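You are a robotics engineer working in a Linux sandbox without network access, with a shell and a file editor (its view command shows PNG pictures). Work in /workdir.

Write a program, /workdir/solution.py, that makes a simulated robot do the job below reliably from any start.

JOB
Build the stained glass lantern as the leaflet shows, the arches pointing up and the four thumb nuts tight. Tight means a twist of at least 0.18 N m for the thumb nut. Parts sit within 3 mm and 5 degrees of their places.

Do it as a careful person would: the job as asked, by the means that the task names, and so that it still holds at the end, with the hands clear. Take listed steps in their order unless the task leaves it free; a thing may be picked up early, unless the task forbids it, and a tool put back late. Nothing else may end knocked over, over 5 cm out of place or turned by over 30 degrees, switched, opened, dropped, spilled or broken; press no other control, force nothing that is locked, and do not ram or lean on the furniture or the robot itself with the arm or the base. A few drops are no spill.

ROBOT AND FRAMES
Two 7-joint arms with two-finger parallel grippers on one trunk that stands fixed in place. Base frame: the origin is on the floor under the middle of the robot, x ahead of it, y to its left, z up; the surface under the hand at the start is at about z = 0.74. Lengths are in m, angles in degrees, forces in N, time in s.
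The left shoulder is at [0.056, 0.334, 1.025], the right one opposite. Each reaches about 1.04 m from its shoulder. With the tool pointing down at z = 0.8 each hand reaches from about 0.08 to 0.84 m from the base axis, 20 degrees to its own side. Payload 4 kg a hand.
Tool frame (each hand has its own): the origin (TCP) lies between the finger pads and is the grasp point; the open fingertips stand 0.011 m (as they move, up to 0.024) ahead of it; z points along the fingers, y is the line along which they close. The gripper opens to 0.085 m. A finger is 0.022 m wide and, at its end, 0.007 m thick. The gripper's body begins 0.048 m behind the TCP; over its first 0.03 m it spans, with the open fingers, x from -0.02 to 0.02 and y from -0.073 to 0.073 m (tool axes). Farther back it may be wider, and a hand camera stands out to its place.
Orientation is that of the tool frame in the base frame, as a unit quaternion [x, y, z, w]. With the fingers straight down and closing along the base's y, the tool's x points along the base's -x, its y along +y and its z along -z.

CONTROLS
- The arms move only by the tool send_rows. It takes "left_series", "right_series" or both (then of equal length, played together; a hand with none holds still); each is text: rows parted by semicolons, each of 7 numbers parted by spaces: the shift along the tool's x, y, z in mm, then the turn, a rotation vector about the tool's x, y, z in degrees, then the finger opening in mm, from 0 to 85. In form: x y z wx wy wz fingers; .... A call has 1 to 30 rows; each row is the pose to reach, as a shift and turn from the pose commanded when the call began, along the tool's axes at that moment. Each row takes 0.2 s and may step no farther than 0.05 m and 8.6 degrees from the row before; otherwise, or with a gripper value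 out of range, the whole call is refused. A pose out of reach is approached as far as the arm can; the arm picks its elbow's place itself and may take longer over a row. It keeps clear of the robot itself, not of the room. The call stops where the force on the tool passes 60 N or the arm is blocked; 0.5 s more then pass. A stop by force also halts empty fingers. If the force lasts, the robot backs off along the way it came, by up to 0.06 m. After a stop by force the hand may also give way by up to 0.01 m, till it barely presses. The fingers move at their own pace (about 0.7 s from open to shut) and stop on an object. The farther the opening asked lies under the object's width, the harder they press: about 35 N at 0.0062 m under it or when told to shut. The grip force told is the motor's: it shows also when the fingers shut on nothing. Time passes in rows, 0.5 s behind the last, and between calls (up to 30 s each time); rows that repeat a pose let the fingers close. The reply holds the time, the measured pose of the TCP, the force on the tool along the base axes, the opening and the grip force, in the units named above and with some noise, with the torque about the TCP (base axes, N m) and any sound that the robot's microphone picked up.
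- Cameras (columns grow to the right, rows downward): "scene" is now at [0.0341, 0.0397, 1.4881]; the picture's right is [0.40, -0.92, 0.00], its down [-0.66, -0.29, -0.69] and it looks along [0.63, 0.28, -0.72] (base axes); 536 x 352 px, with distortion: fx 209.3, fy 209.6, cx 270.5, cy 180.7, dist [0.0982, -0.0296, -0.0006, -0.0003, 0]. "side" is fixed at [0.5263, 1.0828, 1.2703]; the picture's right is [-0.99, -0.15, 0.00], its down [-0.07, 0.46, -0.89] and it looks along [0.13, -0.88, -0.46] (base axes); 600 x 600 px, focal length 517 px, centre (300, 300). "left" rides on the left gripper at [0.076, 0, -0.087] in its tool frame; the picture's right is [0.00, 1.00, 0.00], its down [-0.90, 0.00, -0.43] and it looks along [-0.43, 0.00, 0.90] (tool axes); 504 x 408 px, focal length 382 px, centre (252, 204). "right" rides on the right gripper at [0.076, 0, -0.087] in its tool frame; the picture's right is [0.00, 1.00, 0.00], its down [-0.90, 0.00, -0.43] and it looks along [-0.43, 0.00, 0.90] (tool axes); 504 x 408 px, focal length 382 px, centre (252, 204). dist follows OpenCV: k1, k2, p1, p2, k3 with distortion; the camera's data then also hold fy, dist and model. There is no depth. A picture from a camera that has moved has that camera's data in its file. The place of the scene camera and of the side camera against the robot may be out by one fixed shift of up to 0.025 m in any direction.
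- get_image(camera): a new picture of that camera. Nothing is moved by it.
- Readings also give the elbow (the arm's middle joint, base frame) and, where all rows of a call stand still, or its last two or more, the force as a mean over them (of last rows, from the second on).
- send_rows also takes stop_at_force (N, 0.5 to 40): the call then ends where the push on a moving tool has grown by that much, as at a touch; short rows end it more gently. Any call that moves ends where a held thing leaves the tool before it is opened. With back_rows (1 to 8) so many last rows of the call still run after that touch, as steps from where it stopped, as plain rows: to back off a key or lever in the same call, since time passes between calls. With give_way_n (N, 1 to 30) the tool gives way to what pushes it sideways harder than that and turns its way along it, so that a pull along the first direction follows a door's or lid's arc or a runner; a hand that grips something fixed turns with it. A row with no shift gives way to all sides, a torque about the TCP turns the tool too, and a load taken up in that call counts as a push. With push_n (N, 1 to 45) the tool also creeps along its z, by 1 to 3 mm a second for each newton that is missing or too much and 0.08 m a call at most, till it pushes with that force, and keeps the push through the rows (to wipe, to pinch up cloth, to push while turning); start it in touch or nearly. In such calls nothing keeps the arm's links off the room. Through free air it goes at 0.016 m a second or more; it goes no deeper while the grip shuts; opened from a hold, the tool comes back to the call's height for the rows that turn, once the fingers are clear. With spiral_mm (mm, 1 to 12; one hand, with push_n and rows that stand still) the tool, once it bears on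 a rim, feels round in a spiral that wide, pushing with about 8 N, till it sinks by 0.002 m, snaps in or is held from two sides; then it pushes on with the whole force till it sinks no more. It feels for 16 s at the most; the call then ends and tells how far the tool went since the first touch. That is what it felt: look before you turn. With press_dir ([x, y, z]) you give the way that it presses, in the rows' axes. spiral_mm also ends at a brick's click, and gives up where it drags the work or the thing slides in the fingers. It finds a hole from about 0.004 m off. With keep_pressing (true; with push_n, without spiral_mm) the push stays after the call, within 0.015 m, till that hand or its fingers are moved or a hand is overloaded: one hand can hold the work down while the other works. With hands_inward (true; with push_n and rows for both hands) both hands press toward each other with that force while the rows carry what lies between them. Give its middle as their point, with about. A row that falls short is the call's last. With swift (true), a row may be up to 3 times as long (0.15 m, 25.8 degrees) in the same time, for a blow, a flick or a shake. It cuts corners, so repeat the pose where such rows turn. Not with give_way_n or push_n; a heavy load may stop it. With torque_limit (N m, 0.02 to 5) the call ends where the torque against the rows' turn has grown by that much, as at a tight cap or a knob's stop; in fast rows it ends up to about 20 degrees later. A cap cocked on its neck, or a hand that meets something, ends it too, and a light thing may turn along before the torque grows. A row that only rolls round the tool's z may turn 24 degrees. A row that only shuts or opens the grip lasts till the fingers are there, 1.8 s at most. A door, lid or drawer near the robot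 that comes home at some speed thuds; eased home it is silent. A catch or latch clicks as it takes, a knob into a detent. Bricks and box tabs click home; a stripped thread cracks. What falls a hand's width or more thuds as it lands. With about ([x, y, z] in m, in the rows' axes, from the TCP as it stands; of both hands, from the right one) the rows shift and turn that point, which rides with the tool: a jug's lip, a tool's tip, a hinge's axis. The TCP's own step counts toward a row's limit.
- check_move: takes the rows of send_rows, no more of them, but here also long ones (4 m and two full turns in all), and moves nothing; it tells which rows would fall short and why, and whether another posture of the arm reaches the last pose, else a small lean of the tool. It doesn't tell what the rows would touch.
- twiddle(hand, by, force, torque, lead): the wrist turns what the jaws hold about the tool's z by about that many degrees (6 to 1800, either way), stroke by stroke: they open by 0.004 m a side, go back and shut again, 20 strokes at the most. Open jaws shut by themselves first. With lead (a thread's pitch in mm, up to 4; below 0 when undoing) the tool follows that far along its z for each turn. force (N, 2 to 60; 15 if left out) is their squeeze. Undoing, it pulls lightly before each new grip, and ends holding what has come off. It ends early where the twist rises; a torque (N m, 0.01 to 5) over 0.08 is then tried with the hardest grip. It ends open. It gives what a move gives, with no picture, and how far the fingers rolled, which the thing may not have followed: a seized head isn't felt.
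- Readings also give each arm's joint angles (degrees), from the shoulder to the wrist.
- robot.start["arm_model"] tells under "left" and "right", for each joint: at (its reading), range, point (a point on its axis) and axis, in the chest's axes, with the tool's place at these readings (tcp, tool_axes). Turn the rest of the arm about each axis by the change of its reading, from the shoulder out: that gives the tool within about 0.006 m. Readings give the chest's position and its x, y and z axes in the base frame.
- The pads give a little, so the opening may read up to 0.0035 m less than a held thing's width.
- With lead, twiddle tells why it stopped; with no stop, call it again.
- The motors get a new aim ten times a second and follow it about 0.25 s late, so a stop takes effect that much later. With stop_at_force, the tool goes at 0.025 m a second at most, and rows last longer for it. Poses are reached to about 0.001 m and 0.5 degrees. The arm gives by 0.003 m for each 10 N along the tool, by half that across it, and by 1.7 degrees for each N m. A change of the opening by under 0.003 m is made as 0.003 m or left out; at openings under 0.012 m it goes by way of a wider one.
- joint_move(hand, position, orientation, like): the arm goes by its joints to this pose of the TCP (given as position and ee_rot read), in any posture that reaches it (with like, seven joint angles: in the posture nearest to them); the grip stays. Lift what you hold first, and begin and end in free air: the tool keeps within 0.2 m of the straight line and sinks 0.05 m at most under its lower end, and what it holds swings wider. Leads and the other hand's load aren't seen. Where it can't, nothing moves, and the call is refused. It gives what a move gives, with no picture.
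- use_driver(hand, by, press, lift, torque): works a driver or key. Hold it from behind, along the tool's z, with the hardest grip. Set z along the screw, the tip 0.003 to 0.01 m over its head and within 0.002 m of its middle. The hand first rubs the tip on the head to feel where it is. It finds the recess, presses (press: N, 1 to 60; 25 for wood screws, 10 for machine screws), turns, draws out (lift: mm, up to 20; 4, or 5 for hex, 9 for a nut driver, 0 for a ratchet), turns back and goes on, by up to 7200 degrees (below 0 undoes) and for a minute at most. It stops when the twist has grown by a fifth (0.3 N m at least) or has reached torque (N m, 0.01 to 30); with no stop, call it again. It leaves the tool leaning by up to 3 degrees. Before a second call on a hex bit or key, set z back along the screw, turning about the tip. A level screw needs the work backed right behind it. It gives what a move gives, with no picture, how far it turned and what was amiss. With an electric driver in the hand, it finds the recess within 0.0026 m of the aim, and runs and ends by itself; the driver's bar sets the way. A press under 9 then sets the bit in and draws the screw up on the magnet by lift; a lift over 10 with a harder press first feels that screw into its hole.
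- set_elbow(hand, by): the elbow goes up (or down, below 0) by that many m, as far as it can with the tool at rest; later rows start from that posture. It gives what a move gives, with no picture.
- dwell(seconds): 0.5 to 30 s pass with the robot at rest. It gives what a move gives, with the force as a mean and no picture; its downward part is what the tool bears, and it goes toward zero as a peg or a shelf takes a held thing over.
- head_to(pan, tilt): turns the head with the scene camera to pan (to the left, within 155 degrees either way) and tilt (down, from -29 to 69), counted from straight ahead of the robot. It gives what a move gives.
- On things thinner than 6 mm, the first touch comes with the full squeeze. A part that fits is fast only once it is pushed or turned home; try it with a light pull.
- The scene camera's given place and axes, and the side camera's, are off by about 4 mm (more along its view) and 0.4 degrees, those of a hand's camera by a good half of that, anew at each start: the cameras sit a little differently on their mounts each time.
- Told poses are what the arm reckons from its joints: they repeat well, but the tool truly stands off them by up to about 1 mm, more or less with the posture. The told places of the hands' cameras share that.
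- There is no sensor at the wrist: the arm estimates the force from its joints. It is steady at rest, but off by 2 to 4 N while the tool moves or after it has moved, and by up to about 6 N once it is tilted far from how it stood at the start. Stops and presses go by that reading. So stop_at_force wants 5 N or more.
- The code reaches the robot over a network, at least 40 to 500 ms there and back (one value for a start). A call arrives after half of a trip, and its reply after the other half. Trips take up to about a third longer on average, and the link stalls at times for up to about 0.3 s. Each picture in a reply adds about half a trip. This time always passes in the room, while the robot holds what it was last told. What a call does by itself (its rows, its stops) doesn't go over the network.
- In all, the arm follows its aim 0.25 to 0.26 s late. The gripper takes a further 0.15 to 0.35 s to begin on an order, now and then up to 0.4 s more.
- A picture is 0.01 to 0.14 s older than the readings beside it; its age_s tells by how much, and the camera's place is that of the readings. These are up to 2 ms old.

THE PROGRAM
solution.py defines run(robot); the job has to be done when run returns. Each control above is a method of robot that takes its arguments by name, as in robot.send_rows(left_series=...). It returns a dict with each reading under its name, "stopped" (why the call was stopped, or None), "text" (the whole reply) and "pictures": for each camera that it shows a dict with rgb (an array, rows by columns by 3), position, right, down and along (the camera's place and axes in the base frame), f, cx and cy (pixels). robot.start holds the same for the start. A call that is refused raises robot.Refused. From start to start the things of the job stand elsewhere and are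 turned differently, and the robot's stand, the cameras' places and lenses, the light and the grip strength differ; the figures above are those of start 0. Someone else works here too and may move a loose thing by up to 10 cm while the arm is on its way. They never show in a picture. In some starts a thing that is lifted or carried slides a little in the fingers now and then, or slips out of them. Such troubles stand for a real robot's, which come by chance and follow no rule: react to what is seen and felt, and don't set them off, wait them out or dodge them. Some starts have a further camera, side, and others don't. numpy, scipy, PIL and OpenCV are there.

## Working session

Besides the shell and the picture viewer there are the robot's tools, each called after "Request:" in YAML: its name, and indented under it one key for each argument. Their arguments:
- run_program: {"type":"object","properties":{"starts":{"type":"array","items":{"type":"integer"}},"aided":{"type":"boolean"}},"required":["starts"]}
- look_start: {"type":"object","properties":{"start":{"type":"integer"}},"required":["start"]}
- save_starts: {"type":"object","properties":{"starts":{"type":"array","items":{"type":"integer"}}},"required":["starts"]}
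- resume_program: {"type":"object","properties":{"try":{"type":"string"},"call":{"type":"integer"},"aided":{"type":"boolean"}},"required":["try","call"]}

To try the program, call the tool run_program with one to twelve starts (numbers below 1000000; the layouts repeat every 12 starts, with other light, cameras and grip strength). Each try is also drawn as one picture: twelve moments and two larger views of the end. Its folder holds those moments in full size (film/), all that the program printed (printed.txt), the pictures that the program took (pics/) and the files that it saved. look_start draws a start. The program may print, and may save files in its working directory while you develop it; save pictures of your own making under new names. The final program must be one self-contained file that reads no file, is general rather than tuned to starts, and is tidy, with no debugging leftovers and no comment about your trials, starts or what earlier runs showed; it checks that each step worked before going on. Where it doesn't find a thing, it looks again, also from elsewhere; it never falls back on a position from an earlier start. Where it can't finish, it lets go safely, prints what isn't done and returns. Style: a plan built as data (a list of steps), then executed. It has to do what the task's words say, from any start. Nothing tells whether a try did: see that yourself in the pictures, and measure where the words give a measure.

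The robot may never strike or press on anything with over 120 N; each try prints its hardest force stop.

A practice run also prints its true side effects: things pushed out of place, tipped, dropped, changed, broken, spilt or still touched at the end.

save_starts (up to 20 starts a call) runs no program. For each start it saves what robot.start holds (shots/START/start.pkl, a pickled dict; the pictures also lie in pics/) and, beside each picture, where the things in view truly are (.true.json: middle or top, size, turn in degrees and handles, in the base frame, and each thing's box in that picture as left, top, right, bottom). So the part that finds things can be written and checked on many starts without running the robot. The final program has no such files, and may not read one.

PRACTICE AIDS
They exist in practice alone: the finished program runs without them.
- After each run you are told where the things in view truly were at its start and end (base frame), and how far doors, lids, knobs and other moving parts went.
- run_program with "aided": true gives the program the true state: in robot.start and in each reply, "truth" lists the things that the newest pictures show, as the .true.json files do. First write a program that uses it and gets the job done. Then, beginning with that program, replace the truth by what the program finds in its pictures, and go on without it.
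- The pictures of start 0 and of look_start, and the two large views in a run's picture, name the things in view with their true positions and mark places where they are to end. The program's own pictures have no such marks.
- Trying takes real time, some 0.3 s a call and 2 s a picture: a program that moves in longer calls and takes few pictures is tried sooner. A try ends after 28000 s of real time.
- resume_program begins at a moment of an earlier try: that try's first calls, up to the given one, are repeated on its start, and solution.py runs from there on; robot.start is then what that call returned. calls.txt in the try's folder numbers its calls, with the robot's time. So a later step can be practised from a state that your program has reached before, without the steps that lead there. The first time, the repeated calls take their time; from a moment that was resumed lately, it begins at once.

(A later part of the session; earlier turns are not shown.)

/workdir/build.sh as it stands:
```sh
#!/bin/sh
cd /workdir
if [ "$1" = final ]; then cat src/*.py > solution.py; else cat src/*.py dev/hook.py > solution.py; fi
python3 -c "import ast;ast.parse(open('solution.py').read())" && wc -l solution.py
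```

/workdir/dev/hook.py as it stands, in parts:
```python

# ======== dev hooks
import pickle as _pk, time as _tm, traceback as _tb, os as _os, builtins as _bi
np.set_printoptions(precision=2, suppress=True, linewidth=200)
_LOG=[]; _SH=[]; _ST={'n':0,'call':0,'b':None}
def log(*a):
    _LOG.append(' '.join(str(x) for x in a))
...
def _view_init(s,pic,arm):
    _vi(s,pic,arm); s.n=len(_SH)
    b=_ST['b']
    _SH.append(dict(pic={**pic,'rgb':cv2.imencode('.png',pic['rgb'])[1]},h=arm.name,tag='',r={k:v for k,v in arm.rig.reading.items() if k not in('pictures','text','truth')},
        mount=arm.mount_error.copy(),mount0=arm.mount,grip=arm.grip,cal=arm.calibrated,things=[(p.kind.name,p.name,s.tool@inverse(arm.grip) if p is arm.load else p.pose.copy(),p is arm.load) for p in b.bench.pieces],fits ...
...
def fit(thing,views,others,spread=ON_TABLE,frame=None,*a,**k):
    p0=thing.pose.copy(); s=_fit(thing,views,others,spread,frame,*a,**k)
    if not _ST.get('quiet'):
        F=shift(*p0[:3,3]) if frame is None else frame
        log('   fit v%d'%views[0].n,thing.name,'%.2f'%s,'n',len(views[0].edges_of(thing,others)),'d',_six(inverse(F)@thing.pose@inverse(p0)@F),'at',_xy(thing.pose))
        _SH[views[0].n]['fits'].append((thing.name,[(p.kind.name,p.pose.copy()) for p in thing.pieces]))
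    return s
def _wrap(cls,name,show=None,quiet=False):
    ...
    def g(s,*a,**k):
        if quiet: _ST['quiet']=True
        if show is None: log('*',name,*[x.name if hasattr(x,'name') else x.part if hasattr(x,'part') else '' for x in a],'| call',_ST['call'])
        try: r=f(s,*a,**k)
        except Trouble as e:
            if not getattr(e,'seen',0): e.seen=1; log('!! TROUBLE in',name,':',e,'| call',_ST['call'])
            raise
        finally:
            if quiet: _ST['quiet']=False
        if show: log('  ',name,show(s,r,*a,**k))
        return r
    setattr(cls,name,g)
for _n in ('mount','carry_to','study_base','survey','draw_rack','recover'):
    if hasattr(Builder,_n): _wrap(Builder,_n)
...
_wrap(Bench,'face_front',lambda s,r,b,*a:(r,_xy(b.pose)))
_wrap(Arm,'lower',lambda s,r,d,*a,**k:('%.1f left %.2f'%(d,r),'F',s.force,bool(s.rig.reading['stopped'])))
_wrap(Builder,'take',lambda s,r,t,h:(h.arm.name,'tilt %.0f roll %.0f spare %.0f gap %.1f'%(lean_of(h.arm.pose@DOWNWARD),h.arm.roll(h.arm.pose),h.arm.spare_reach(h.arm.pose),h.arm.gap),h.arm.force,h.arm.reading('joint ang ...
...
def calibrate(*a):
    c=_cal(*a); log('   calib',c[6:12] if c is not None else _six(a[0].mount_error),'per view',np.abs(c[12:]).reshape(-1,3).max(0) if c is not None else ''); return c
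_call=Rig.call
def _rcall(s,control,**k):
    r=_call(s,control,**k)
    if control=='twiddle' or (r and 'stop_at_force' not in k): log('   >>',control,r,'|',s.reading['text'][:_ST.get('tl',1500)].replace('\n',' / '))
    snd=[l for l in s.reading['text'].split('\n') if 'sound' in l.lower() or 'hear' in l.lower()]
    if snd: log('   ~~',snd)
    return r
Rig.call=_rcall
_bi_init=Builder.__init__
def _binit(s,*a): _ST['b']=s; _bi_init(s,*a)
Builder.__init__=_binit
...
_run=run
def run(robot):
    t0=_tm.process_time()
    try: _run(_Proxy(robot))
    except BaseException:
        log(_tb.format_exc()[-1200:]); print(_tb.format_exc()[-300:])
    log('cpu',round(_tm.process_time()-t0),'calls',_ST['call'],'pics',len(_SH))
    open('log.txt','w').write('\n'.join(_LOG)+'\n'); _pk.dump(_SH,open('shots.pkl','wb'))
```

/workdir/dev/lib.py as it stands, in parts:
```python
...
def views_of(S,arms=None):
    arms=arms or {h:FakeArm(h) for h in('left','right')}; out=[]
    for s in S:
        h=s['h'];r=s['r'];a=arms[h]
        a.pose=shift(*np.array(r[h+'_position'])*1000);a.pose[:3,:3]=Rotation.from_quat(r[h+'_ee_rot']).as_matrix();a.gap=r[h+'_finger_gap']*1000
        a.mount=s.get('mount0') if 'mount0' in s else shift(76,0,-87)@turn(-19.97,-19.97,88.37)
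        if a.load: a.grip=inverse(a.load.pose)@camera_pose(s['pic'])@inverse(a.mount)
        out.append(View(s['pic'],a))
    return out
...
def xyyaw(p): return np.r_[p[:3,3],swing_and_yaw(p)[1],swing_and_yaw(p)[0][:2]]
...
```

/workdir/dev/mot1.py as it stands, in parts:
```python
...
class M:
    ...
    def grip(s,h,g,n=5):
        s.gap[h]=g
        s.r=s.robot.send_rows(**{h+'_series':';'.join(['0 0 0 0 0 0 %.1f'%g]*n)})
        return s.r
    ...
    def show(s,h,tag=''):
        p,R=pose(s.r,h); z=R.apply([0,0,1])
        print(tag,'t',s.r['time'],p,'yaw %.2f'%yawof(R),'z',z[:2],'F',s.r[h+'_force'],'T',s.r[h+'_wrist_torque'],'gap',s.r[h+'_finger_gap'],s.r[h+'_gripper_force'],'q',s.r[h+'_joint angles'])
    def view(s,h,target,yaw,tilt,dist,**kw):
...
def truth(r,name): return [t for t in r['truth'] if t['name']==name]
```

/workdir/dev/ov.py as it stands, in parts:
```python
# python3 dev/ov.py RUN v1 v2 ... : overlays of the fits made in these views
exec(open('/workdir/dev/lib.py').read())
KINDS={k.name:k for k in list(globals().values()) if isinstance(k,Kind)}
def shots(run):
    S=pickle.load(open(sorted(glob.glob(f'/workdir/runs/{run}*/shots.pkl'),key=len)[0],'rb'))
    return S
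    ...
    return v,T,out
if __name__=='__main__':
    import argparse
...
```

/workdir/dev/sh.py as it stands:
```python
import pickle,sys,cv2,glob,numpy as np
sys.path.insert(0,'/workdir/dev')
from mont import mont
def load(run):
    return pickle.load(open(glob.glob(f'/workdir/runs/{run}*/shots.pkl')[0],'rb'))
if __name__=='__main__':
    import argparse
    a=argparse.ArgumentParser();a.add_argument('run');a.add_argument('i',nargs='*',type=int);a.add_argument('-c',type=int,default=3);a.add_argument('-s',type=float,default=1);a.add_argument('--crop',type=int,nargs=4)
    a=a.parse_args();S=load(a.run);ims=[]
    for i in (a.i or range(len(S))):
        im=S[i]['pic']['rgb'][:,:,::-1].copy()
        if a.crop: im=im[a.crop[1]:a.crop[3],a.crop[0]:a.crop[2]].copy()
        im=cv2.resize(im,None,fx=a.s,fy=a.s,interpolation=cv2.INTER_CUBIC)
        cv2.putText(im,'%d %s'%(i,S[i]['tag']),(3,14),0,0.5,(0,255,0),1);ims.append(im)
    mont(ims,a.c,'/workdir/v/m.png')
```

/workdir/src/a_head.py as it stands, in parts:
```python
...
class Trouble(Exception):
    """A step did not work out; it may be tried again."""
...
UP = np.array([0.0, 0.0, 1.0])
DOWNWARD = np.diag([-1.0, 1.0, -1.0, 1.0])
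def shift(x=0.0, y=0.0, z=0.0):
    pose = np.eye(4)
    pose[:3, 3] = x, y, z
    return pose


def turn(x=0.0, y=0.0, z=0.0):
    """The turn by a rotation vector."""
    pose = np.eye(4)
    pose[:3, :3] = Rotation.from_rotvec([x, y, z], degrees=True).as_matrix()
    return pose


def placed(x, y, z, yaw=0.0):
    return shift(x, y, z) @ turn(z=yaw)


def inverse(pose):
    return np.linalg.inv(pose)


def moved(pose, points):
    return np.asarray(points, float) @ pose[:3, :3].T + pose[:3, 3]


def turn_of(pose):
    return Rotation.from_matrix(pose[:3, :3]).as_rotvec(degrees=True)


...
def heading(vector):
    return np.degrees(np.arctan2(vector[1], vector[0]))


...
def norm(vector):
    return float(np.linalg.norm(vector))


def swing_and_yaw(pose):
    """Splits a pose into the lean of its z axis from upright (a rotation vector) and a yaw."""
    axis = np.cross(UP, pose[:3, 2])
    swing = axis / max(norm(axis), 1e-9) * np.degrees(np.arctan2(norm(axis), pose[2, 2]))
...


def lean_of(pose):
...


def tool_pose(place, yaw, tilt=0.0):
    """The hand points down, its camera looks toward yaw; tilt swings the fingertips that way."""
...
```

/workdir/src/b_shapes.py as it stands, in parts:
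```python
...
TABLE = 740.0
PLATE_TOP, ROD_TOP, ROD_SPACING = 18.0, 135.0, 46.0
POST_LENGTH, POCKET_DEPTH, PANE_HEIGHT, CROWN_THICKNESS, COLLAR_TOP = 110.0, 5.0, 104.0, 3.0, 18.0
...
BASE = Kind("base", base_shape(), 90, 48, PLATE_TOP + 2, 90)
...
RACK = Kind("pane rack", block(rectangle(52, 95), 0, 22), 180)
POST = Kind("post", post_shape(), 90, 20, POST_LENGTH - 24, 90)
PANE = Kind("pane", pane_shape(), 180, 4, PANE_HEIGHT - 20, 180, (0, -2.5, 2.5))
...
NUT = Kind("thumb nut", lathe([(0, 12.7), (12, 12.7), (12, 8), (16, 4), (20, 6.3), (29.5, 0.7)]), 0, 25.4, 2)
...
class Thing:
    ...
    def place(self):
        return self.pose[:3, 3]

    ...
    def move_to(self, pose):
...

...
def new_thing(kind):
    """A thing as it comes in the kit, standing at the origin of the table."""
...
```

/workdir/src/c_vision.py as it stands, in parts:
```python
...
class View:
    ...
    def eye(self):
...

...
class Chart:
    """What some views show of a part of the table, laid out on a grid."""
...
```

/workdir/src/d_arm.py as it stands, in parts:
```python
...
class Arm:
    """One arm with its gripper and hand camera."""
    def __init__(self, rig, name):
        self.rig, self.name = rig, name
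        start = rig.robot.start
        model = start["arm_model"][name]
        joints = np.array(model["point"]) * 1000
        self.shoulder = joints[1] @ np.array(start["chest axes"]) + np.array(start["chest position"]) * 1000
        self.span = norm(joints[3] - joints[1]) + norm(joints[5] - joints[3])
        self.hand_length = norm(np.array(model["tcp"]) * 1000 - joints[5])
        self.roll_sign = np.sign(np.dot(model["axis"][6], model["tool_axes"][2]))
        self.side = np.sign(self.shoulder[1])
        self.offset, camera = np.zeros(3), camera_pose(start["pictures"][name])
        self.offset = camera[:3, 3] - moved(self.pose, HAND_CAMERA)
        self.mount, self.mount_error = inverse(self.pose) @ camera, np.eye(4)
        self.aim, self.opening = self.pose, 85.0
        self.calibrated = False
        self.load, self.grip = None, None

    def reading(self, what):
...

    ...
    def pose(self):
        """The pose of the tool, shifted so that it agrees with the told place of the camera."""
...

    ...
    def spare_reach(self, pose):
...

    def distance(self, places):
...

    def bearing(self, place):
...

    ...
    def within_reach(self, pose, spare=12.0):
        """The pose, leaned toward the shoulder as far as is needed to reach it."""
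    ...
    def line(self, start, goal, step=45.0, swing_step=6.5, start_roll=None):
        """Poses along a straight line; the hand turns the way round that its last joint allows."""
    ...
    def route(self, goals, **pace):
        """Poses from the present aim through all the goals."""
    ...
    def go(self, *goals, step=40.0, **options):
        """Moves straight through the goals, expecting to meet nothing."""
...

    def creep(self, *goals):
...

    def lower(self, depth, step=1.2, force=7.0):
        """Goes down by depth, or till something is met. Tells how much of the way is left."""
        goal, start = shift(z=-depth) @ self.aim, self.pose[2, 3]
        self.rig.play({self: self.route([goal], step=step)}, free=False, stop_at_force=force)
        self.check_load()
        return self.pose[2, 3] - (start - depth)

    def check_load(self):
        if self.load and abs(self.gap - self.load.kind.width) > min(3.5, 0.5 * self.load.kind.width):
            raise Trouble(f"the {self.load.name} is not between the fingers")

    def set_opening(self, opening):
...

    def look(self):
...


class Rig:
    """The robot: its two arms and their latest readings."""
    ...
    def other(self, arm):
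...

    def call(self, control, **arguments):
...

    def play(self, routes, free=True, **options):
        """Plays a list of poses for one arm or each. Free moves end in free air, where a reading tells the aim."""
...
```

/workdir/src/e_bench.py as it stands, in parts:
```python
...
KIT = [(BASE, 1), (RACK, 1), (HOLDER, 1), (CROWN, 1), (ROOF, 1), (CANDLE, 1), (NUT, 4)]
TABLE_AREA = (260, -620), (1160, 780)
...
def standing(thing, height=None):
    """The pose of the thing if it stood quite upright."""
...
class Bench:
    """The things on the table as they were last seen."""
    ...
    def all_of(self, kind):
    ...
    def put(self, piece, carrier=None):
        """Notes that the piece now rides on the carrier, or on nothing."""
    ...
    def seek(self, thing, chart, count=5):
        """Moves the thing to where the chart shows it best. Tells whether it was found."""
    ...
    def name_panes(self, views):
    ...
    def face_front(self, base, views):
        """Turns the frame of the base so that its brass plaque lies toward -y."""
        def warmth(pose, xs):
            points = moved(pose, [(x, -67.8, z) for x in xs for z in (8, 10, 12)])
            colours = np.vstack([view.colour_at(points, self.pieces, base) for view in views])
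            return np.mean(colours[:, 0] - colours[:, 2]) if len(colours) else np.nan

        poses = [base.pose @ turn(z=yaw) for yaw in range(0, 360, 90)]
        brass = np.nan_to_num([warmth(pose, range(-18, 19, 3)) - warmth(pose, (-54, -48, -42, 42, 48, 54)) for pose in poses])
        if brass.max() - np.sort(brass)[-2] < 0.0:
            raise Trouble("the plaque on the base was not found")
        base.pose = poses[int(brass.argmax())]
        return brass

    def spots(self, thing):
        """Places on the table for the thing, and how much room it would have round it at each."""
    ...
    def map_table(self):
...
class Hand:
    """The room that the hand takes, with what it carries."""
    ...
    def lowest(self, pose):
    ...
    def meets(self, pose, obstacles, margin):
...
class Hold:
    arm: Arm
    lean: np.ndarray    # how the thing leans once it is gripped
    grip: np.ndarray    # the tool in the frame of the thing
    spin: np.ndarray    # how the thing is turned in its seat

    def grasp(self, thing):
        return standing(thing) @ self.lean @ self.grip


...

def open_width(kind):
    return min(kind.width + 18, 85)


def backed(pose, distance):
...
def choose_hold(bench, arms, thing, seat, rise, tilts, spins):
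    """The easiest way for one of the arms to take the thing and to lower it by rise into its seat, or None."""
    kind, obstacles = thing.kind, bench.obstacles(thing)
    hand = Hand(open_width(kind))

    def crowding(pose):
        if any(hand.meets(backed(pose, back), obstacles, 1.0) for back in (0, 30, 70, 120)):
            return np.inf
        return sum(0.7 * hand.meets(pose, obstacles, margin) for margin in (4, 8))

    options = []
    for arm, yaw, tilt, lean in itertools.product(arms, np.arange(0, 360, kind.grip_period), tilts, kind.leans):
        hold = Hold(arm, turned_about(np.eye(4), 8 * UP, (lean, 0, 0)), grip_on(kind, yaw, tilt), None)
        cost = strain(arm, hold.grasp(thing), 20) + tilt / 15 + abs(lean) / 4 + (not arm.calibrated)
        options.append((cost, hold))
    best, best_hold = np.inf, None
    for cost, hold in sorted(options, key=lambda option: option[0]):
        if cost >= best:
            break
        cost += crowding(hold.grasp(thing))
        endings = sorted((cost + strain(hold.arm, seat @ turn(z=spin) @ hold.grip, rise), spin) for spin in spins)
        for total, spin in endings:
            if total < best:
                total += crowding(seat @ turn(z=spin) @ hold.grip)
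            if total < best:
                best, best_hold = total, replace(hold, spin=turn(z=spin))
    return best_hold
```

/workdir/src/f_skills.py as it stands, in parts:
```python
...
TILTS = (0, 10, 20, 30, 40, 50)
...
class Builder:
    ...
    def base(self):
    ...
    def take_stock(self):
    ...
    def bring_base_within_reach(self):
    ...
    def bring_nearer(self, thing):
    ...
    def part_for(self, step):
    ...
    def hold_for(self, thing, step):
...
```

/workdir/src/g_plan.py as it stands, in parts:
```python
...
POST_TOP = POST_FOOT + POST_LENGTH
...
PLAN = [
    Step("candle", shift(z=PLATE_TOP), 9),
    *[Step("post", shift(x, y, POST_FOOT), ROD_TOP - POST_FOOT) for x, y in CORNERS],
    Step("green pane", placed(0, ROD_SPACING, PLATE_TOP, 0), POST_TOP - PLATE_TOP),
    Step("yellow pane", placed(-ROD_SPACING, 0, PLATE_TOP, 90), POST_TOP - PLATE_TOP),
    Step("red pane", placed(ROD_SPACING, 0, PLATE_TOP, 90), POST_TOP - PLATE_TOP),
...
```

```bash
cd /workdir
cat > dev/plan.py <<'E'
# offline: planner on the 12 layouts
exec(open('/workdir/dev/lib.py').read())
class FR:
    class Refused(Exception): pass
    def __init__(s,n): s.start=pickle.load(open(f'/workdir/shots/{n}/start.pkl','rb'))
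def world(n):
    b=Builder(FR(n)); S=pickle.load(open(f'/workdir/runs/009_start{n}/shots.pkl','rb'))
    try:
        th,bare=pickle.load(open(f'/tmp/w{n}.pkl','rb')); K={k.name:k for k,_ in KIT}
        for k,p in th: t=new_thing(K[k]); t.move_to(p); b.bench.things.append(t)
        b.bench.chart=Chart([],*TABLE_AREA); b.bench.bare=bare
    except FileNotFoundError:
        b.bench.take_stock(views_of(S)); b.bench.map_table()
        pickle.dump(([(t.kind.name,t.pose) for t in b.bench.things],b.bench.bare),open(f'/tmp/w{n}.pkl','wb'))
    T=truth(n)
    for p in b.bench.all_of(PANE): p.name=min([t for t in T if 'pane' in t['name']],key=lambda t:norm(np.array(t['centre'][:2])*1000-p.place[:2]))['name']
    tb=[t for t in T if 'base' in t['name']][0]; b.base.pose=placed(*b.base.place,tb['yaw'])
    for a in b.rig.arms: a.calibrated=True
    return b
if __name__=='__main__':
  for n in range(12):
    b=world(n); L=b.rig.arms[0]; out=[]
    def carry(thing,places,cost,allowed,spins=None):
        for index in np.argsort(np.where(allowed, cost, np.inf))[:np.count_nonzero(allowed)][:120:15]:
            seat = placed(*places[index], TABLE, swing_and_yaw(thing.pose)[1])
            hold = choose_hold(b.bench, b.rig.arms, thing, seat, 25, TILTS, spins or range(0, 360, 15))
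            if hold: out.append('[carry %s %s %s t%.0f]'%(thing.name,(seat[:2,3]-thing.place[:2]).round(),hold.arm.name[0],lean_of(hold.grip@DOWNWARD))); thing.move_to(seat); return
        out.append('[CANNOT carry %s]'%thing.name)
    b.carry_to=carry
    b.bring_base_within_reach()
    for step in PLAN:
        t=b.part_for(step); h=b.hold_for(t,step)
        if not h and t.kind not in(PANE,POST): b.bring_nearer(t); h=b.hold_for(t,step)
        out.append(t.name[:4]+':'+('%s%.0f'%(h.arm.name[0],lean_of(h.grip@DOWNWARD)) if h else 'NONE(%.0f)'%L.distance(t.place)))
        b.bench.put(t,b.base); t.move_to(b.base.pose@step.seat)
    print(n,'base',b.base.place[:2].round(),'rack',xyyaw(b.bench.all_of(RACK)[0].pose)[[0,1,3]].round(),' '.join(out),flush=True)
E
time python3 dev/plan.py
```

```text
0 base [650. 198.] rack [716. 371.  91.] [carry candle [-221.  -60.] l t20] cand:l0 post:l0 post:l10 post:l0 post:l0 gree:NONE(738) yell:l0 red :l0 blue:l0 crow:l0 thum:l0 thum:l0 [carry thumb nut [-56.  54.] r t0] thum:l0 [carry thumb nut [-54.  62.] r t0] thum:l0 roof:l0
1 base [556. 103.] rack [634. 268.  89.] [carry candle [-245.   76.] r t30] cand:l0 post:r0 post:r0 post:l0 post:l10 gree:l0 yell:l0 red :l0 blue:l0 crow:l0 thum:l0 thum:r0 [carry thumb nut [-183.  101.] r t20] thum:l0 [carry thumb nut [-262.   43.] r t0] thum:l0 roof:r0
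2 base [604. 216.] rack [630. 373.  89.] [carry candle [-90. 107.] r t10] cand:l0 post:l0 post:l0 post:l0 post:l0 gree:l0 yell:l0 red :l0 blue:l0 crow:l0 thum:l0 thum:l0 thum:l0 [carry thumb nut [-198.  136.] r t30] thum:l0 roof:l10
3 base [602. 155.] rack [677. 318.  90.] [carry candle [-430.  -37.] r t40] cand:l0 post:l0 post:l0 post:l0 post:l0 gree:l0 yell:l0 red :l0 blue:l0 crow:l0 [carry thumb nut [-104.   52.] r t30] thum:l0 thum:r0 thum:r0 [carry thumb nut [-216.   51.] r t0] thum:l0 roof:l20
4 base [513.  63.] rack [598. 245. 112.] cand:r0 post:r0 post:r0 post:r10 post:r10 gree:l0 yell:l0 red :l0 blue:l0 crow:l10 thum:l0 thum:r0 thum:r0 thum:r0 roof:r20
5 base [636. 180.] rack [692. 320.  83.] [carry base [-92.  25.] l t0] cand:l0 post:l0 post:l10 post:l10 post:l20 gree:l0 yell:l0 red :l0 blue:l0 crow:l10 thum:l0 thum:l0 thum:l0 thum:l0 roof:r30
6 base [604.  76.] rack [639. 228.  93.] [carry base [-57.  24.] l t0] [carry candle [-300.   -0.] r t20] cand:l0 post:l0 post:l10 post:r0 post:r10 gree:l0 yell:l0 red :l0 blue:l0 crow:l20 thum:l0 [carry thumb nut [-253.    3.] r t10] thum:r0 thum:r0 [carry thumb nut [-490.   50.] r t50] thum:l0 roof:r30
7 base [644. 180.] rack [660. 333. 100.] [carry base [-34.  11.] l t0] [carry candle [-251.   65.] r t20] cand:l0 post:l0 post:l0 post:l10 post:l10 gree:l0 yell:l0 red :l0 blue:l0 crow:l0 thum:l0 [carry thumb nut [-46.   3.] l t40] thum:l0 thum:l0 thum:l0 roof:l20
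8 base [572.  20.] rack [692. 156.  92.] [carry base [-79.  22.] l t0] cand:r0 post:l10 post:r0 post:r0 post:r0 gree:l20 yell:l0 red :l0 blue:l0 crow:l0 [carry thumb nut [-45.  13.] l t30] thum:l0 thum:r0 thum:r0 [carry thumb nut [-389.  167.] r t30] thum:l0 roof:r0
9 base [596.  57.] rack [677. 220.  88.] cand:r0 post:l0 post:r0 post:r10 post:l0 gree:l0 yell:l0 red :l0 blue:l0 crow:l0 thum:r0 thum:r0 thum:r0 [carry thumb nut [-230.   30.] r t30] thum:l0 roof:r0
10 base [547.  74.] rack [629. 216.  90.] cand:r0 post:l0 post:l0 post:l0 post:r0 gree:l0 yell:l0 red :l0 blue:l0 crow:l0 thum:l0 thum:r0 thum:r0 [carry thumb nut [-215.  210.] r t30] thum:l0 roof:l30
11 base [651. 141.] rack [640. 319.  94.] cand:l0 post:l0 post:l0 post:l10 post:l10 gree:l0 yell:l0 red :l0 blue:l0 crow:l0 thum:l0 thum:r0 [carry thumb nut [-256.   -3.] r t0] thum:l0 [carry thumb nut [-381.  136.] r t40] thum:l0 roof:l20
real	3m45.174s
user	3m43.354s
sys	0m2.617s
```

```bash
cd /workdir; python3 - <<'E'
def sub(f,a,b,n=1):
    s=open(f).read(); assert a in s,(f,a); open(f,'w').write(s.replace(a,b) if n==0 else s.replace(a,b,n))
f='src/d_arm.py'
sub(f,'''        """Goes down by depth, or till something is met. Tells how much of the way is left."""
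        goal, start = shift(z=-depth) @ self.aim, self.pose[2, 3]
        self.rig.play({self: self.route([goal], step=step)}, free=False, stop_at_force=force)
        self.check_load()
        return self.pose[2, 3] - (start - depth)

    def check_load(self):
        if self.load and abs(self.gap - self.load.kind.width) > min(3.5, 0.5 * self.load.kind.width):
            raise Trouble(f"the {self.load.name} is not between the fingers")
''','''        """Goes down by depth, or till something is met. Tells how far it went."""
        goal, start = shift(z=-depth) @ self.aim, self.pose[2, 3]
        self.rig.play({self: self.route([goal, goal], step=step)}, free=False, stop_at_force=force)
        self.check_load()
        return start - self.pose[2, 3]

    def holds(self):
        return abs(self.gap - self.hold.width) < min(3.5, 0.5 * self.hold.width)

    def check_load(self):
        if self.load and not self.holds():
            raise Trouble(f"the {self.load.name} is not between the fingers")
''')
sub(f,"self.load, self.grip = None, None","self.load, self.hold, self.grip = None, None, None")
f='src/e_bench.py'
sub(f,"""    arm: Arm
""","""    arm: Arm
    width: float
""")
sub(f,"hold = Hold(arm, turned","hold = Hold(arm, kind.width, turned")
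sub(f,"np.sort(brass)[-2] < 0.0:","np.sort(brass)[-2] < 0.04:")
E
cat > src/f_skills.py <<'E'


# ---------------------------------------------------------------- the work

SURVEY = [(480, 25, 0), (600, 33, 0), (720, 42, 0), (720, 42, 260), (600, 33, 260), (480, 25, 260)]
TILTS = (0, 10, 20, 30, 40, 50)
BUILDING_REACH, PANE_REACH = 630.0, 705.0
NUT_TORQUE, THREAD_PITCH = 0.28, 1.0


class Builder:
    def __init__(self, robot):
        self.rig, self.bench = Rig(robot), Bench()
        self.parts = {}
        self.lost = []
        self.front_known = False

    @property
    def base(self):
        return self.bench.all_of(BASE)[0]

    def nearest_arm(self, place):
        return min(self.rig.arms, key=lambda arm: arm.distance(place))

    # ------------------------------------------------------------ getting about

    def survey(self):
        """Pictures of the whole table, from both hands at once."""
        views = []
        for x, tilt, sideways in SURVEY:
            goals = {arm: tool_pose((x, 260 * arm.side - 40 + sideways, 1090), 180, -tilt) for arm in self.rig.arms}
            if self.rig.play({arm: arm.route([goal, goal]) for arm, goal in goals.items()}):
                raise Trouble("an arm was stopped above the table")
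            views += [arm.look() for arm in self.rig.arms]
        return views

    def park(self, arm):
        place = (400, 520 * arm.side, 1100)
        if norm(arm.aim[:3, 3] - place) > 20:
            self.arch(arm, tool_pose(place, 180))

    def travel(self, arm, goal):
        self.park(self.rig.other(arm))
        self.arch(arm, goal)

    def arch(self, arm, goal):
        """Goes up, across and down, high enough to clear everything."""
        hand, obstacles = Hand(max(arm.gap, arm.opening), arm.load, arm.grip), self.bench.obstacles(arm.load)
        least = TABLE + (18 if arm.load is self.base else 128)
        for height in np.arange(least, TABLE + 300, 10):
            ends = [arm.within_reach(shift(z=max(height - hand.lowest(pose), 0)) @ pose, 6) for pose in (arm.aim, goal)]
            if not any(hand.meets(pose, obstacles, 10) for pose in ends[:1] + arm.line(*ends, step=20)):
                break
        arm.go(*ends, goal)
        arm.check_load()

    def view_of(self, arm, place, roll=0.0, height=220.0):
        """A slanting view of a place on the table; with no roll the camera looks back toward the robot."""
        yaw = arm.bearing(place) + 180 + roll
        self.travel(arm, arm.within_reach(tool_pose((*place[:2], TABLE + height), yaw) @ shift(x=0.35 * height - 20)))
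        return arm.look()

    # ------------------------------------------------------------ getting ready

    def take_stock(self):
        self.bench.take_stock(self.survey())
        self.bench.map_table()

    def study_rack(self):
        rack = self.bench.all_of(RACK)[0]
        arm = self.nearest_arm(rack.place)
        views = [self.view_of(arm, rack.place)]
        self.relocate(rack, views[0])
        views += [self.view_of(arm, rack.place, roll) for roll in (-135, 135)]
        if fit(rack, views, self.bench.pieces) < 0.6:
            raise Trouble("the pane rack has moved")
        self.bench.name_panes(views)

    def bring_base_within_reach(self):
        if self.nearest_arm(self.base.place).distance(self.base.place) > BUILDING_REACH:
            places, room = self.bench.spots(self.base)
            distance = np.min([arm.distance(places) for arm in self.rig.arms], axis=0)
            cost = np.linalg.norm(places - self.base.place[:2], axis=1) + 5 * np.maximum(20 - room, 0)
            self.carry_to(self.base, places, cost, (distance < BUILDING_REACH - 25) & (room > 8), spins=[0])

    def study_base(self, arm=None):
        """Looks at the base from all round, which shows the errors of the camera and where the plaque is."""
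        arm = arm or self.nearest_arm(self.base.place)
        views = []
        for roll in (-130, -65, 0, 65, 130):
            views.append(self.view_of(arm, self.base.place, roll))
            self.relocate(self.base, views[-1])
        calibrate(arm, views, self.base, self.bench.pieces)
        if not self.front_known:
            self.bench.face_front(self.base, views)
            self.front_known = True

    # ------------------------------------------------------------ finding things again

    def relocate(self, thing, view):
        """Finds the thing in a view. If it is gone, it is sought, and the step has to begin anew."""
        carrier = self.bench.carrier(thing)
        start = carrier.pose
        support = fit(carrier, [view], self.bench.pieces, (5, 5, 1.5, 0, 0, 5), widths=(12, 8, 5, 3, 2, 1.5))
        if support < 0.55:
            carrier.move_to(start)
            self.lost.append(carrier)
            raise Trouble(f"the {thing.name} is not where it was")
        carrier.move_to(shift(z=start[2, 3] - carrier.place[2]) @ carrier.pose)
        if thing is not carrier:
            fit(thing, [view], self.bench.pieces, (1, 1, 0.3, 1.5, 1.5, 2), widths=(5, 3, 2, 1.5))

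    def find_again(self, thing):
        """Seeks a thing round the place where it was last known to be, and then all over the table."""
        arm = next((arm for arm in self.rig.arms if arm.load), self.nearest_arm(thing.place))
        place = thing.place[:2].copy()
        views = [self.view_of(arm, place, roll, 330) for roll in (-100, 0, 100)]
        thing.move_to(standing(thing, TABLE))
        if not (self.bench.seek(thing, Chart(views, place - 240, place + 240))
                or self.bench.seek(thing, Chart(self.survey(), *TABLE_AREA))):
            raise Trouble(f"the {thing.name} was not found")

    def recover(self):
        """After a trouble: frees the hands and finds what has gone astray."""
        for arm in self.rig.arms:
            arm.aim = arm.pose
            if arm.load and not arm.holds():
                if self.bench.carrier(arm.load) is arm.load:
                    arm.load.move_to(arm.pose @ inverse(arm.grip))
                    self.lost.append(arm.load)
                self.let_go(arm)
            elif not arm.load:
                self.withdraw(arm)
        while self.lost:
            self.find_again(self.lost[0])
            self.lost.pop(0)

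    # ------------------------------------------------------------ taking and setting down

    def take(self, thing, hold):
        arm = hold.arm
        arm.opening = 85.0
        for distance in (130, 32):
            (self.travel if distance == 130 else Arm.creep)(arm, arm.within_reach(backed(hold.grasp(thing), distance), 5))
            self.relocate(thing, arm.look())
        arm.set_opening(open_width(hold.width))
        arm.creep(backed(hold.grasp(thing), 30), hold.grasp(thing))
        arm.set_opening(0.0)
        x, _, z = moved(inverse(hold.grasp(thing)), arm.pose[:3, 3])
        arm.hold, arm.grip = hold, hold.grip @ shift(x, 0, z)
        if not arm.holds():
            arm.set_opening(open_width(hold.width))
            raise Trouble(f"the fingers missed the {thing.name}")
        arm.load = thing

    def lift(self, arm):
        self.bench.put(arm.load)
        arm.go(shift(*(arm.aim @ inverse(arm.grip))[:3, 2] * 20) @ arm.aim, step=8.0)
        arm.check_load()

    def see_load(self, arm, view):
        """Finds how the load sits in the fingers."""
        thing = arm.load
        support = fit(thing, [view], self.bench.pieces, (2, 0.6, 2, 0.3, 2, 0.3), view.tool, (8, 5, 3, 2, 1.5, 1.5))
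        arm.grip = inverse(thing.pose) @ view.tool
        return support

    def let_go(self, arm):
        arm.set_opening(open_width(arm.hold.width) - 6)
        arm.load = None
        self.withdraw(arm)

    def withdraw(self, arm):
        if arm.aim[2, 3] < TABLE + 260:
            arm.go(arm.within_reach(backed(arm.aim, 32), 5), step=10.0)
            arm.opening = 85.0
            arm.go(arm.within_reach(backed(arm.aim, 70), 5))
        arm.opening = 85.0

    def carry_to(self, thing, places, cost, allowed, spins=None):
        """Sets the thing down at the cheapest of the allowed places that an arm can take it to."""
        for index in np.argsort(np.where(allowed, cost, np.inf))[:np.count_nonzero(allowed)][:120:15]:
            seat = placed(*places[index], TABLE, swing_and_yaw(thing.pose)[1])
            hold = choose_hold(self.bench, self.rig.arms, thing, seat, 25, TILTS, spins or range(0, 360, 15))
            if hold:
                break
        else:
            raise Trouble(f"the {thing.name} cannot be brought nearer")
        arm = hold.arm
        self.take(thing, hold)
        self.lift(arm)
        self.travel(arm, shift(z=22) @ seat @ hold.spin @ arm.grip)
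        self.see_load(arm, arm.look())
        arm.creep(shift(z=7) @ seat @ hold.spin @ arm.grip)
        arm.lower(9)
        thing.move_to(seat @ hold.spin)
        self.let_go(arm)

    def draw_rack(self, pane):
        """Pulls the rack by its nearest pane, till a farther one is within reach."""
        rack, arm = self.bench.carrier(pane), self.nearest_arm(pane.place)
        handle = min(rack.riders, key=lambda rider: arm.distance(rider.place))
        way = placed(0, 0, 0, arm.bearing(pane.place))[:3, 0] * -np.clip(arm.distance(pane.place) - PANE_REACH, 10, 45)
        hold = choose_hold(self.bench, [arm], handle, shift(*way) @ handle.pose, 0, (0,), (0,))
        if not hold:
            raise Trouble("the pane rack is out of reach")
        self.take(handle, hold)
        try:
            arm.go(shift(*way) @ arm.aim, step=4.0, stop_at_force=20)
        finally:
            rack.move_to(shift(*(arm.pose @ inverse(arm.grip))[:2, 3] - handle.place[:2]) @ rack.pose)
            self.let_go(arm)

    def bring_nearer(self, thing):
        if thing.kind is PANE:
            return self.draw_rack(thing)
        places, room = self.bench.spots(thing)
        cost = np.linalg.norm(places - thing.place[:2], axis=1) + 3 * np.maximum(45 - room, 0)
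        self.carry_to(thing, places, cost, (self.nearest_arm(self.base.place).distance(places) < 660) & (room > 25))

    # ------------------------------------------------------------ mounting

    def hold_for(self, thing, step):
        period = thing.kind.period or 15
        return choose_hold(self.bench, self.rig.arms, thing, self.base.pose @ step.seat, step.drop + 8,
                           (0,) if thing.kind is NUT else TILTS, range(0, 360, period))

    def fetch(self, step):
        """Lifts a part for this step, in a hold that will do for mounting it. Tells which arm has it."""
        spare = [piece for piece in self.bench.pieces if piece.name == step.part and piece not in self.base.riders]
        spare.sort(key=lambda piece: self.nearest_arm(self.base.place).distance(piece.place))
        for thing in spare:
            hold = self.hold_for(thing, step)
            if hold:
                break
        else:
            thing = spare[0]
            self.bring_nearer(thing)
            hold = self.hold_for(thing, step)
        if not hold:
            raise Trouble(f"no arm can bring the {thing.name} to its place")
        if not hold.arm.calibrated:
            self.study_base(hold.arm)
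        self.take(thing, hold)
        self.lift(hold.arm)
        return hold.arm

    def mount(self, step):
        arm = next((arm for arm in self.rig.arms if arm.load), None) or self.fetch(step)
        thing, seat = arm.load, step.seat @ arm.hold.spin
        self.insert(arm, seat, step.drop)
        if thing.kind is NUT:
            self.screw_on(arm)
        self.let_go(arm)
        self.bench.put(thing, self.base)
        self.inspect(arm, thing, seat)

    def see_base(self, view):
        self.base.move_to(standing(self.base, TABLE))
        return fit(self.base, [view], self.bench.pieces, (2, 2, 0.7, 0, 0, 1), widths=(6, 3, 2, 1.5))

    def entry(self, view, kind, seat, height):
        """Where a part must be at this height above its seat; a pane goes by the grooves, for the posts have play."""
        goal = self.base.pose @ shift(z=height) @ seat
        if kind is not PANE:
            return goal
        grooves = []
        for side in (-1, 1):
            groove = moved(self.base.pose @ seat, (40 * side, 0, POST_TOP - PLATE_TOP))
            post = min(self.bench.all_of(POST), key=lambda post: norm(moved(post.pose, POST_LENGTH * UP) - groove))
            upright = self.base.pose @ placed(*moved(seat, (ROD_SPACING * side, 0, -POCKET_DEPTH)))
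            post.move_to(upright)
            fit(post, [view], self.bench.pieces, (0.5, 0.5, 0.5, 0.1, 0.1, 3), upright @ shift(z=POST_LENGTH), (4, 3, 2, 1.5))
            grooves.append(moved(post.pose @ inverse(upright), groove))
        return placed(*np.mean(grooves, axis=0)[:2], goal[2, 3], heading(grooves[1] - grooves[0]))

    def align(self, arm, seat, height):
        """Brings the load above its seat, till one picture shows both as they should be."""
        arm.creep(self.base.pose @ shift(z=height + 6) @ seat @ arm.grip)
        for attempt in range(6):
            view = arm.look()
            self.see_base(view)
            goal = self.entry(view, arm.load.kind, seat, height)
            error = inverse(arm.load.pose) @ goal
            square = norm(turn_of(error)[:2]) < 0.6 and abs(turn_of(error)[2]) < 0.4
            if square and norm(error[:2, 3]) < 0.3 + 0.08 * attempt and abs(error[2, 3]) < 1.2:
                return
            correction = shift(*goal[:3, 3] - arm.load.place) if square else goal @ inverse(arm.load.pose)
            arm.go(shift(z=5) @ correction @ arm.aim, correction @ arm.aim, step=6.0, free=False)

    def insert(self, arm, seat, drop):
        above = max(drop + 22, ROD_TOP + 15 - seat[2, 3])
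        beside = shift(*seat[:2, 3] * (1.3 if arm.load.kind in (POST, PANE) else 0), above) @ seat
        self.travel(arm, arm.within_reach(self.base.pose @ beside @ arm.grip, 5))
        view = arm.look()
        self.see_load(arm, view)
        self.relocate(self.base, view)
        if arm.load.kind in (POST, PANE):
            arm.go(arm.within_reach(self.base.pose @ shift(z=above) @ seat @ arm.grip, 5), step=20.0)
        self.align(arm, seat, drop + 3)
        start, left = arm.aim, (inverse(self.base.pose @ seat) @ arm.load.pose)[2, 3]
        left -= arm.lower(min(11, left + 1))
        if left > drop - (1.5 if arm.load.kind is NUT else 4):
            arm.go(start, step=5.0)
            raise Trouble(f"the {arm.load.name} does not go in")
        for force in (12, 18, 24):
            if left > 1 and arm.load.kind is not NUT:
                left -= arm.lower(left + 1, step=4.0, force=force)

    def screw_on(self, arm):
        for _ in range(6):
            stopped = self.rig.call("twiddle", hand=arm.name, by=1800, force=15, torque=NUT_TORQUE, lead=THREAD_PITCH)
            arm.aim = arm.pose
            if stopped:
                break

    def inspect(self, arm, thing, seat):
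        view = arm.look()
        thing.move_to(self.base.pose @ seat)
        self.see_base(view)
        support = fit(thing, [view], self.bench.pieces, (1.5, 1.5, 2, 1, 1, 2), widths=(8, 5, 3, 2, 1.5))
        error = inverse(self.base.pose @ seat) @ thing.pose
        thing.move_to(self.base.pose @ seat)
        return support, error
E
python3 - <<'E'
def sub(f,a,b,n=1):
    s=open(f).read(); assert a in s,(f,a); open(f,'w').write(s.replace(a,b) if n==0 else s.replace(a,b,n))
f='/workdir/src/e_bench.py'
sub(f,"def open_width(kind):\n    return min(kind.width + 18, 85)","def open_width(width):\n    return min(width + 18, 85)")
sub(f,"Hand(open_width(kind))","Hand(open_width(kind.width))")
f='/workdir/src/g_plan.py'
s=open(f).read()
s=s[:s.index("def run(robot):")]+'''TRIES = 7


def attempt(builder, action, *arguments):
    """Does one step, anew after each trouble. Tells whether it was done."""
    for tried in range(TRIES):
        try:
            if tried:
                builder.recover()
            action(builder, *arguments)
            return True
        except Trouble as trouble:
            print(f"Trouble: {trouble}")
            if "was not found" in str(trouble):
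                break
    return False


def run(robot):
    builder = Builder(robot)
    steps = [(Builder.take_stock,), (Builder.bring_base_within_reach,), (Builder.study_base,), (Builder.study_rack,)]
    for step in steps + [(Builder.mount, step) for step in PLAN]:
        if not attempt(builder, *step):
            print("Not done")
            break
    for arm in builder.rig.arms:
        builder.park(arm)
'''
open(f,'w').write(s)
f='/workdir/dev/hook.py'
sub(f,"('%.1f left %.2f'%(d,r),'F',s.force,bool(s.rig.reading['stopped']))","('%.1f went %.2f'%(d,r),'F',s.force,(s.rig.reading['stopped'] or '')[:90])")
sub(f,"'draw_rack','recover')","'draw_rack','recover','find_again')")
sub(f,"""    r=_call(s,control,**k)
    if control=='twiddle' or (r and 'stop_at_force' not in k): log('   >>',control,r,'|',s.reading['text'][:_ST.get('tl',1500)].replace('\\n',' / '))
    snd=[l for l in s.reading['text'].split('\\n') if 'sound' in l.lower() or 'hear' in l.lower()]
    if snd: log('   ~~',snd)
""","""    if control=='twiddle' and QUICK: k['by']=140
    r=_call(s,control,**k); R=s.reading
    if control=='twiddle': log('   >> twiddle',r,R.get('fingers rolled'),R[k['hand']+'_position'],'t',R['time'])
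    elif r and k.get('stop_at_force') not in (7,): log('   >>',control,r[:110],'| t',R['time'],'call',_ST['call'],[(a.pose[:3,3].round(),a.gap) for a in s.arms])
    new=[x for x in R if x not in _KEYS and not x.startswith(('left','right','chest','head'))]
    if new: log('   ~~',{x:R[x] for x in new},'call',_ST['call'])
    if control=='twiddle' and QUICK: return 'quick'
""")
sub(f,"_call=Rig.call\n","_call=Rig.call\n_KEYS={'time','stopped','text','pictures','truth','fingers rolled','strokes'}\n")
sub(f,"# ======== dev hooks\n","# ======== dev hooks\nQUICK=True\n")
sub(f,"_bi_init=Builder.__init__\n","""def _state(b):
    P=b.bench.pieces; ix=lambda t:P.index(t) if t in P else None
    arms=[dict({k:v for k,v in vars(a).items() if k not in('rig','load','hold')},load=ix(a.load),hold=a.hold and {k:v for k,v in vars(a.hold).items() if k!='arm'}) for a in b.rig.arms]
    return _pk.dumps(dict(pieces=[(p.kind.name,p.name,p.pose,[ix(r) for r in p.riders]) for p in P],things=[ix(t) for t in b.bench.things],arms=arms,lost=[ix(t) for t in b.lost],
        bare=np.packbits(b.bench.bare) if hasattr(b.bench,'bare') else None,reading={k:v for k,v in b.rig.reading.items() if k not in('pictures','truth')},step=_ST.get('step'),front=b.front_known))
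_STATES={}
_att=attempt
def attempt(b,*a):
    _ST['step']=_ST.get('step',-1)+1; _STATES[_ST['call']]=_state(b); return _att(b,*a)
_rec=Builder.recover
def _recover(b):
    _STATES[_ST['call']]=_state(b); return _rec(b)
Builder.recover=_recover
_bi_init=Builder.__init__
""")
sub(f,"_pk.dump(_SH,open('shots.pkl','wb'))","_pk.dump(_SH,open('shots.pkl','wb')); _pk.dump(_STATES,open('states.pkl','wb'))")
sub(f,"cv2.imencode('.png',pic['rgb'])[1]","cv2.imencode('.jpg',pic['rgb'],[1,97,cv2.IMWRITE_JPEG_SAMPLING_FACTOR,cv2.IMWRITE_JPEG_SAMPLING_FACTOR_444])[1]")
sub(f,"'| call',_ST['call'])\n        try","'| call',_ST['call'],'t',s.rig.reading['time'] if hasattr(s,'rig') else '')\n        try")
E
./build.sh; cat dev/hook.py | sed -n 28,50p; df -h /workdir | tail -1; du -sh runs
```

```text
1398 solution.py
    if not _ST.get('quiet'):
        F=shift(*p0[:3,3]) if frame is None else frame
        log('   fit v%d'%views[0].n,thing.name,'%.2f'%s,'n',len(views[0].edges_of(thing,others)),'d',_six(inverse(F)@thing.pose@inverse(p0)@F),'at',_xy(thing.pose))
        _SH[views[0].n]['fits'].append((thing.name,[(p.kind.name,p.pose.copy()) for p in thing.pieces]))
    return s
def _wrap(cls,name,show=None,quiet=False):
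    f=getattr(cls,name)
    def g(s,*a,**k):
        if quiet: _ST['quiet']=True
        if show is None: log('*',name,*[x.name if hasattr(x,'name') else x.part if hasattr(x,'part') else '' for x in a],'| call',_ST['call'],'t',s.rig.reading['time'] if hasattr(s,'rig') else '')
        try: r=f(s,*a,**k)
        except Trouble as e:
            if not getattr(e,'seen',0): e.seen=1; log('!! TROUBLE in',name,':',e,'| call',_ST['call'])
            raise
        finally:
            if quiet: _ST['quiet']=False
        if show: log('  ',name,show(s,r,*a,**k))
        return r
    setattr(cls,name,g)
for _n in ('mount','carry_to','study_base','survey','draw_rack','recover','find_again'):
    if hasattr(Builder,_n): _wrap(Builder,_n)
_wrap(Bench,'seek',lambda s,r,t,*a,**k:(t.name,r,_xy(t.pose)),quiet=True)
_wrap(Bench,'name_panes',lambda s,r,*a:([(p.name,p.place[:2].round()) for p in s.all_of(PANE)],np.sort(r,1)[:,-2:].T if r is not None else ''))
/dev/vda        252G  2.1G   80G   3% /
646M	runs
```

```bash
cd /workdir; cat > dev/mock.py <<'E'
# offline: whole control flow on a kinematic stand-in (no vision)
exec(open('/workdir/dev/plan.py').read().split("if __name__")[0])
class Mock(FR):
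    def __init__(s,n):
        FR.__init__(s,n); s.r=dict(s.start); s.P={}; s.t=0; s.calls=0; s.minz=1e9; s.hook=None
        for h in('left','right'):
            s.P[h]=shift(*np.array(s.r[h+'_position'])*1000); s.P[h][:3,:3]=Rotation.from_quat(s.r[h+'_ee_rot']).as_matrix()
        s.roll={h:None for h in s.P}
    def reply(s,stopped=None):
        for h,P in s.P.items(): s.r[h+'_position']=P[:3,3]/1000; s.r[h+'_ee_rot']=Rotation.from_matrix(P[:3,:3]).as_quat()
        for a in s.b.rig.arms: s.r[a.name+'_joint angles']=[0]*6+[-a.roll_sign*a.roll(s.P[a.name])]
        s.r['stopped']=stopped; s.r['time']=s.t; s.calls+=1; return dict(s.r)
    def send_rows(s,stop_at_force=None,**k):
        dur=0
        for a in s.b.rig.arms:
            h=a.name
            if h+'_series' not in k: continue
            rows=np.array([[float(x) for x in r.split()] for r in k[h+'_series'].split(';')]); assert len(rows)<=30
            last=np.eye(4); d=0
            for r in rows:
                T=shift(*r[:3])@turn(*r[3:6]); st=norm(T[:3,3]-last[:3,3])
                assert st<=50 and norm(turn_of(inverse(last)@T))<=8.6,('step',st,turn_of(inverse(last)@T)); last=T
                d+=max(.2,st/25 if stop_at_force else 0)
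                if a.spare_reach(s.P[h]@T)<0: print('   OUT OF REACH',h,(s.P[h]@T)[:3,3])
            s.P[h]=s.P[h]@last; dur=max(dur,d)
            s.r[h+'_finger_gap']=(rows[-1,6] if rows[-1,6]>0 else s.width)/1000
        s.t+=dur+.8
        return s.reply(s.hook and s.hook(s))
    def twiddle(s,**k): s.t+=12; return s.reply('torque')
    def get_image(s,camera):
        a=[a for a in s.b.rig.arms if a.name==camera][0]; C=shift(*a.offset)@s.P[camera]@a.mount; s.t+=.4
        return {'pictures':{camera:dict(rgb=np.full((408,504,3),128,np.uint8),position=C[:3,3]/1000,right=C[:3,0],down=C[:3,1],along=C[:3,2],f=382,cx=252,cy=204)}}
def fit(*a,**k): return 1.0
def calibrate(arm,*a): arm.calibrated=True
Bench.face_front=Bench.name_panes=lambda *a:None
_take=Builder.take
def take(s,t,h): s.rig.robot.width=h.width; print(t.name[:6]+':%s%.0f'%(h.arm.name[0],lean_of(h.grasp(t)@DOWNWARD)),end=' '); return _take(s,t,h)
Builder.take=take
B0=Builder
def mock(n,prepare=None):
    global Builder
    Builder=B0; w=world(n); m=Mock(n); b=B0(m); b.bench=w.bench; m.b=b
    if prepare: prepare(b,m)
    B0.take_stock=lambda s:s.survey()
    class Make:
        def __call__(s,r): return b
        def __getattr__(s,n): return getattr(B0,n)
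    Builder=Make(); t0=time.time(); print(n,end=' '); run(m); Builder=B0; print('| t %.0f calls %d cpu %.0f'%(m.t,m.calls,time.time()-t0),flush=True)
if __name__=='__main__':
    for n in sys.argv[1:]: mock(int(n))
E
python3 dev/mock.py 0 5 6 8 2>&1 | tail -30
```

```text
0 candle:l20 candle:l0 post:l0 post:l10 post:l0 post:l0 red pa:l0 green :l2 yellow:l0 red pa:l0 blue p:l0 crown :l0 thumb :l0 thumb :l0 thumb :l10 thumb :l0 thumb :l10 thumb :l0 roof:l0 | t 808 calls 285 cpu 5
5 base:l0 candle:l0 post:l0 post:l10 post:l10 post:l20 green :l2 yellow:l0 red pa:l0 blue p:l0 crown :l10 thumb :l0 thumb :l0 thumb :l0 thumb :l0 roof:l40 | t 724 calls 248 cpu 4
6 base:l0 candle:l30 candle:l0 post:l0 post:l10 post:l10 post:l20 green :l0 yellow:l0 red pa:l0 blue p:l0 crown :l20 thumb :l0 thumb :r0 thumb :r10 thumb :l0 thumb :r50 thumb :l0 roof:r30 | t 848 calls 294 cpu 6
8 base:l0 candle:r0 post:l10 post:r0 post:r0 post:r0 green :l20 yellow:l0 red pa:l0 blue p:l0 crown :l0 thumb :l0 thumb :r0 thumb :l40 thumb :r0 thumb :r30 thumb :r0 roof:r0 | t 835 calls 283 cpu 5
```

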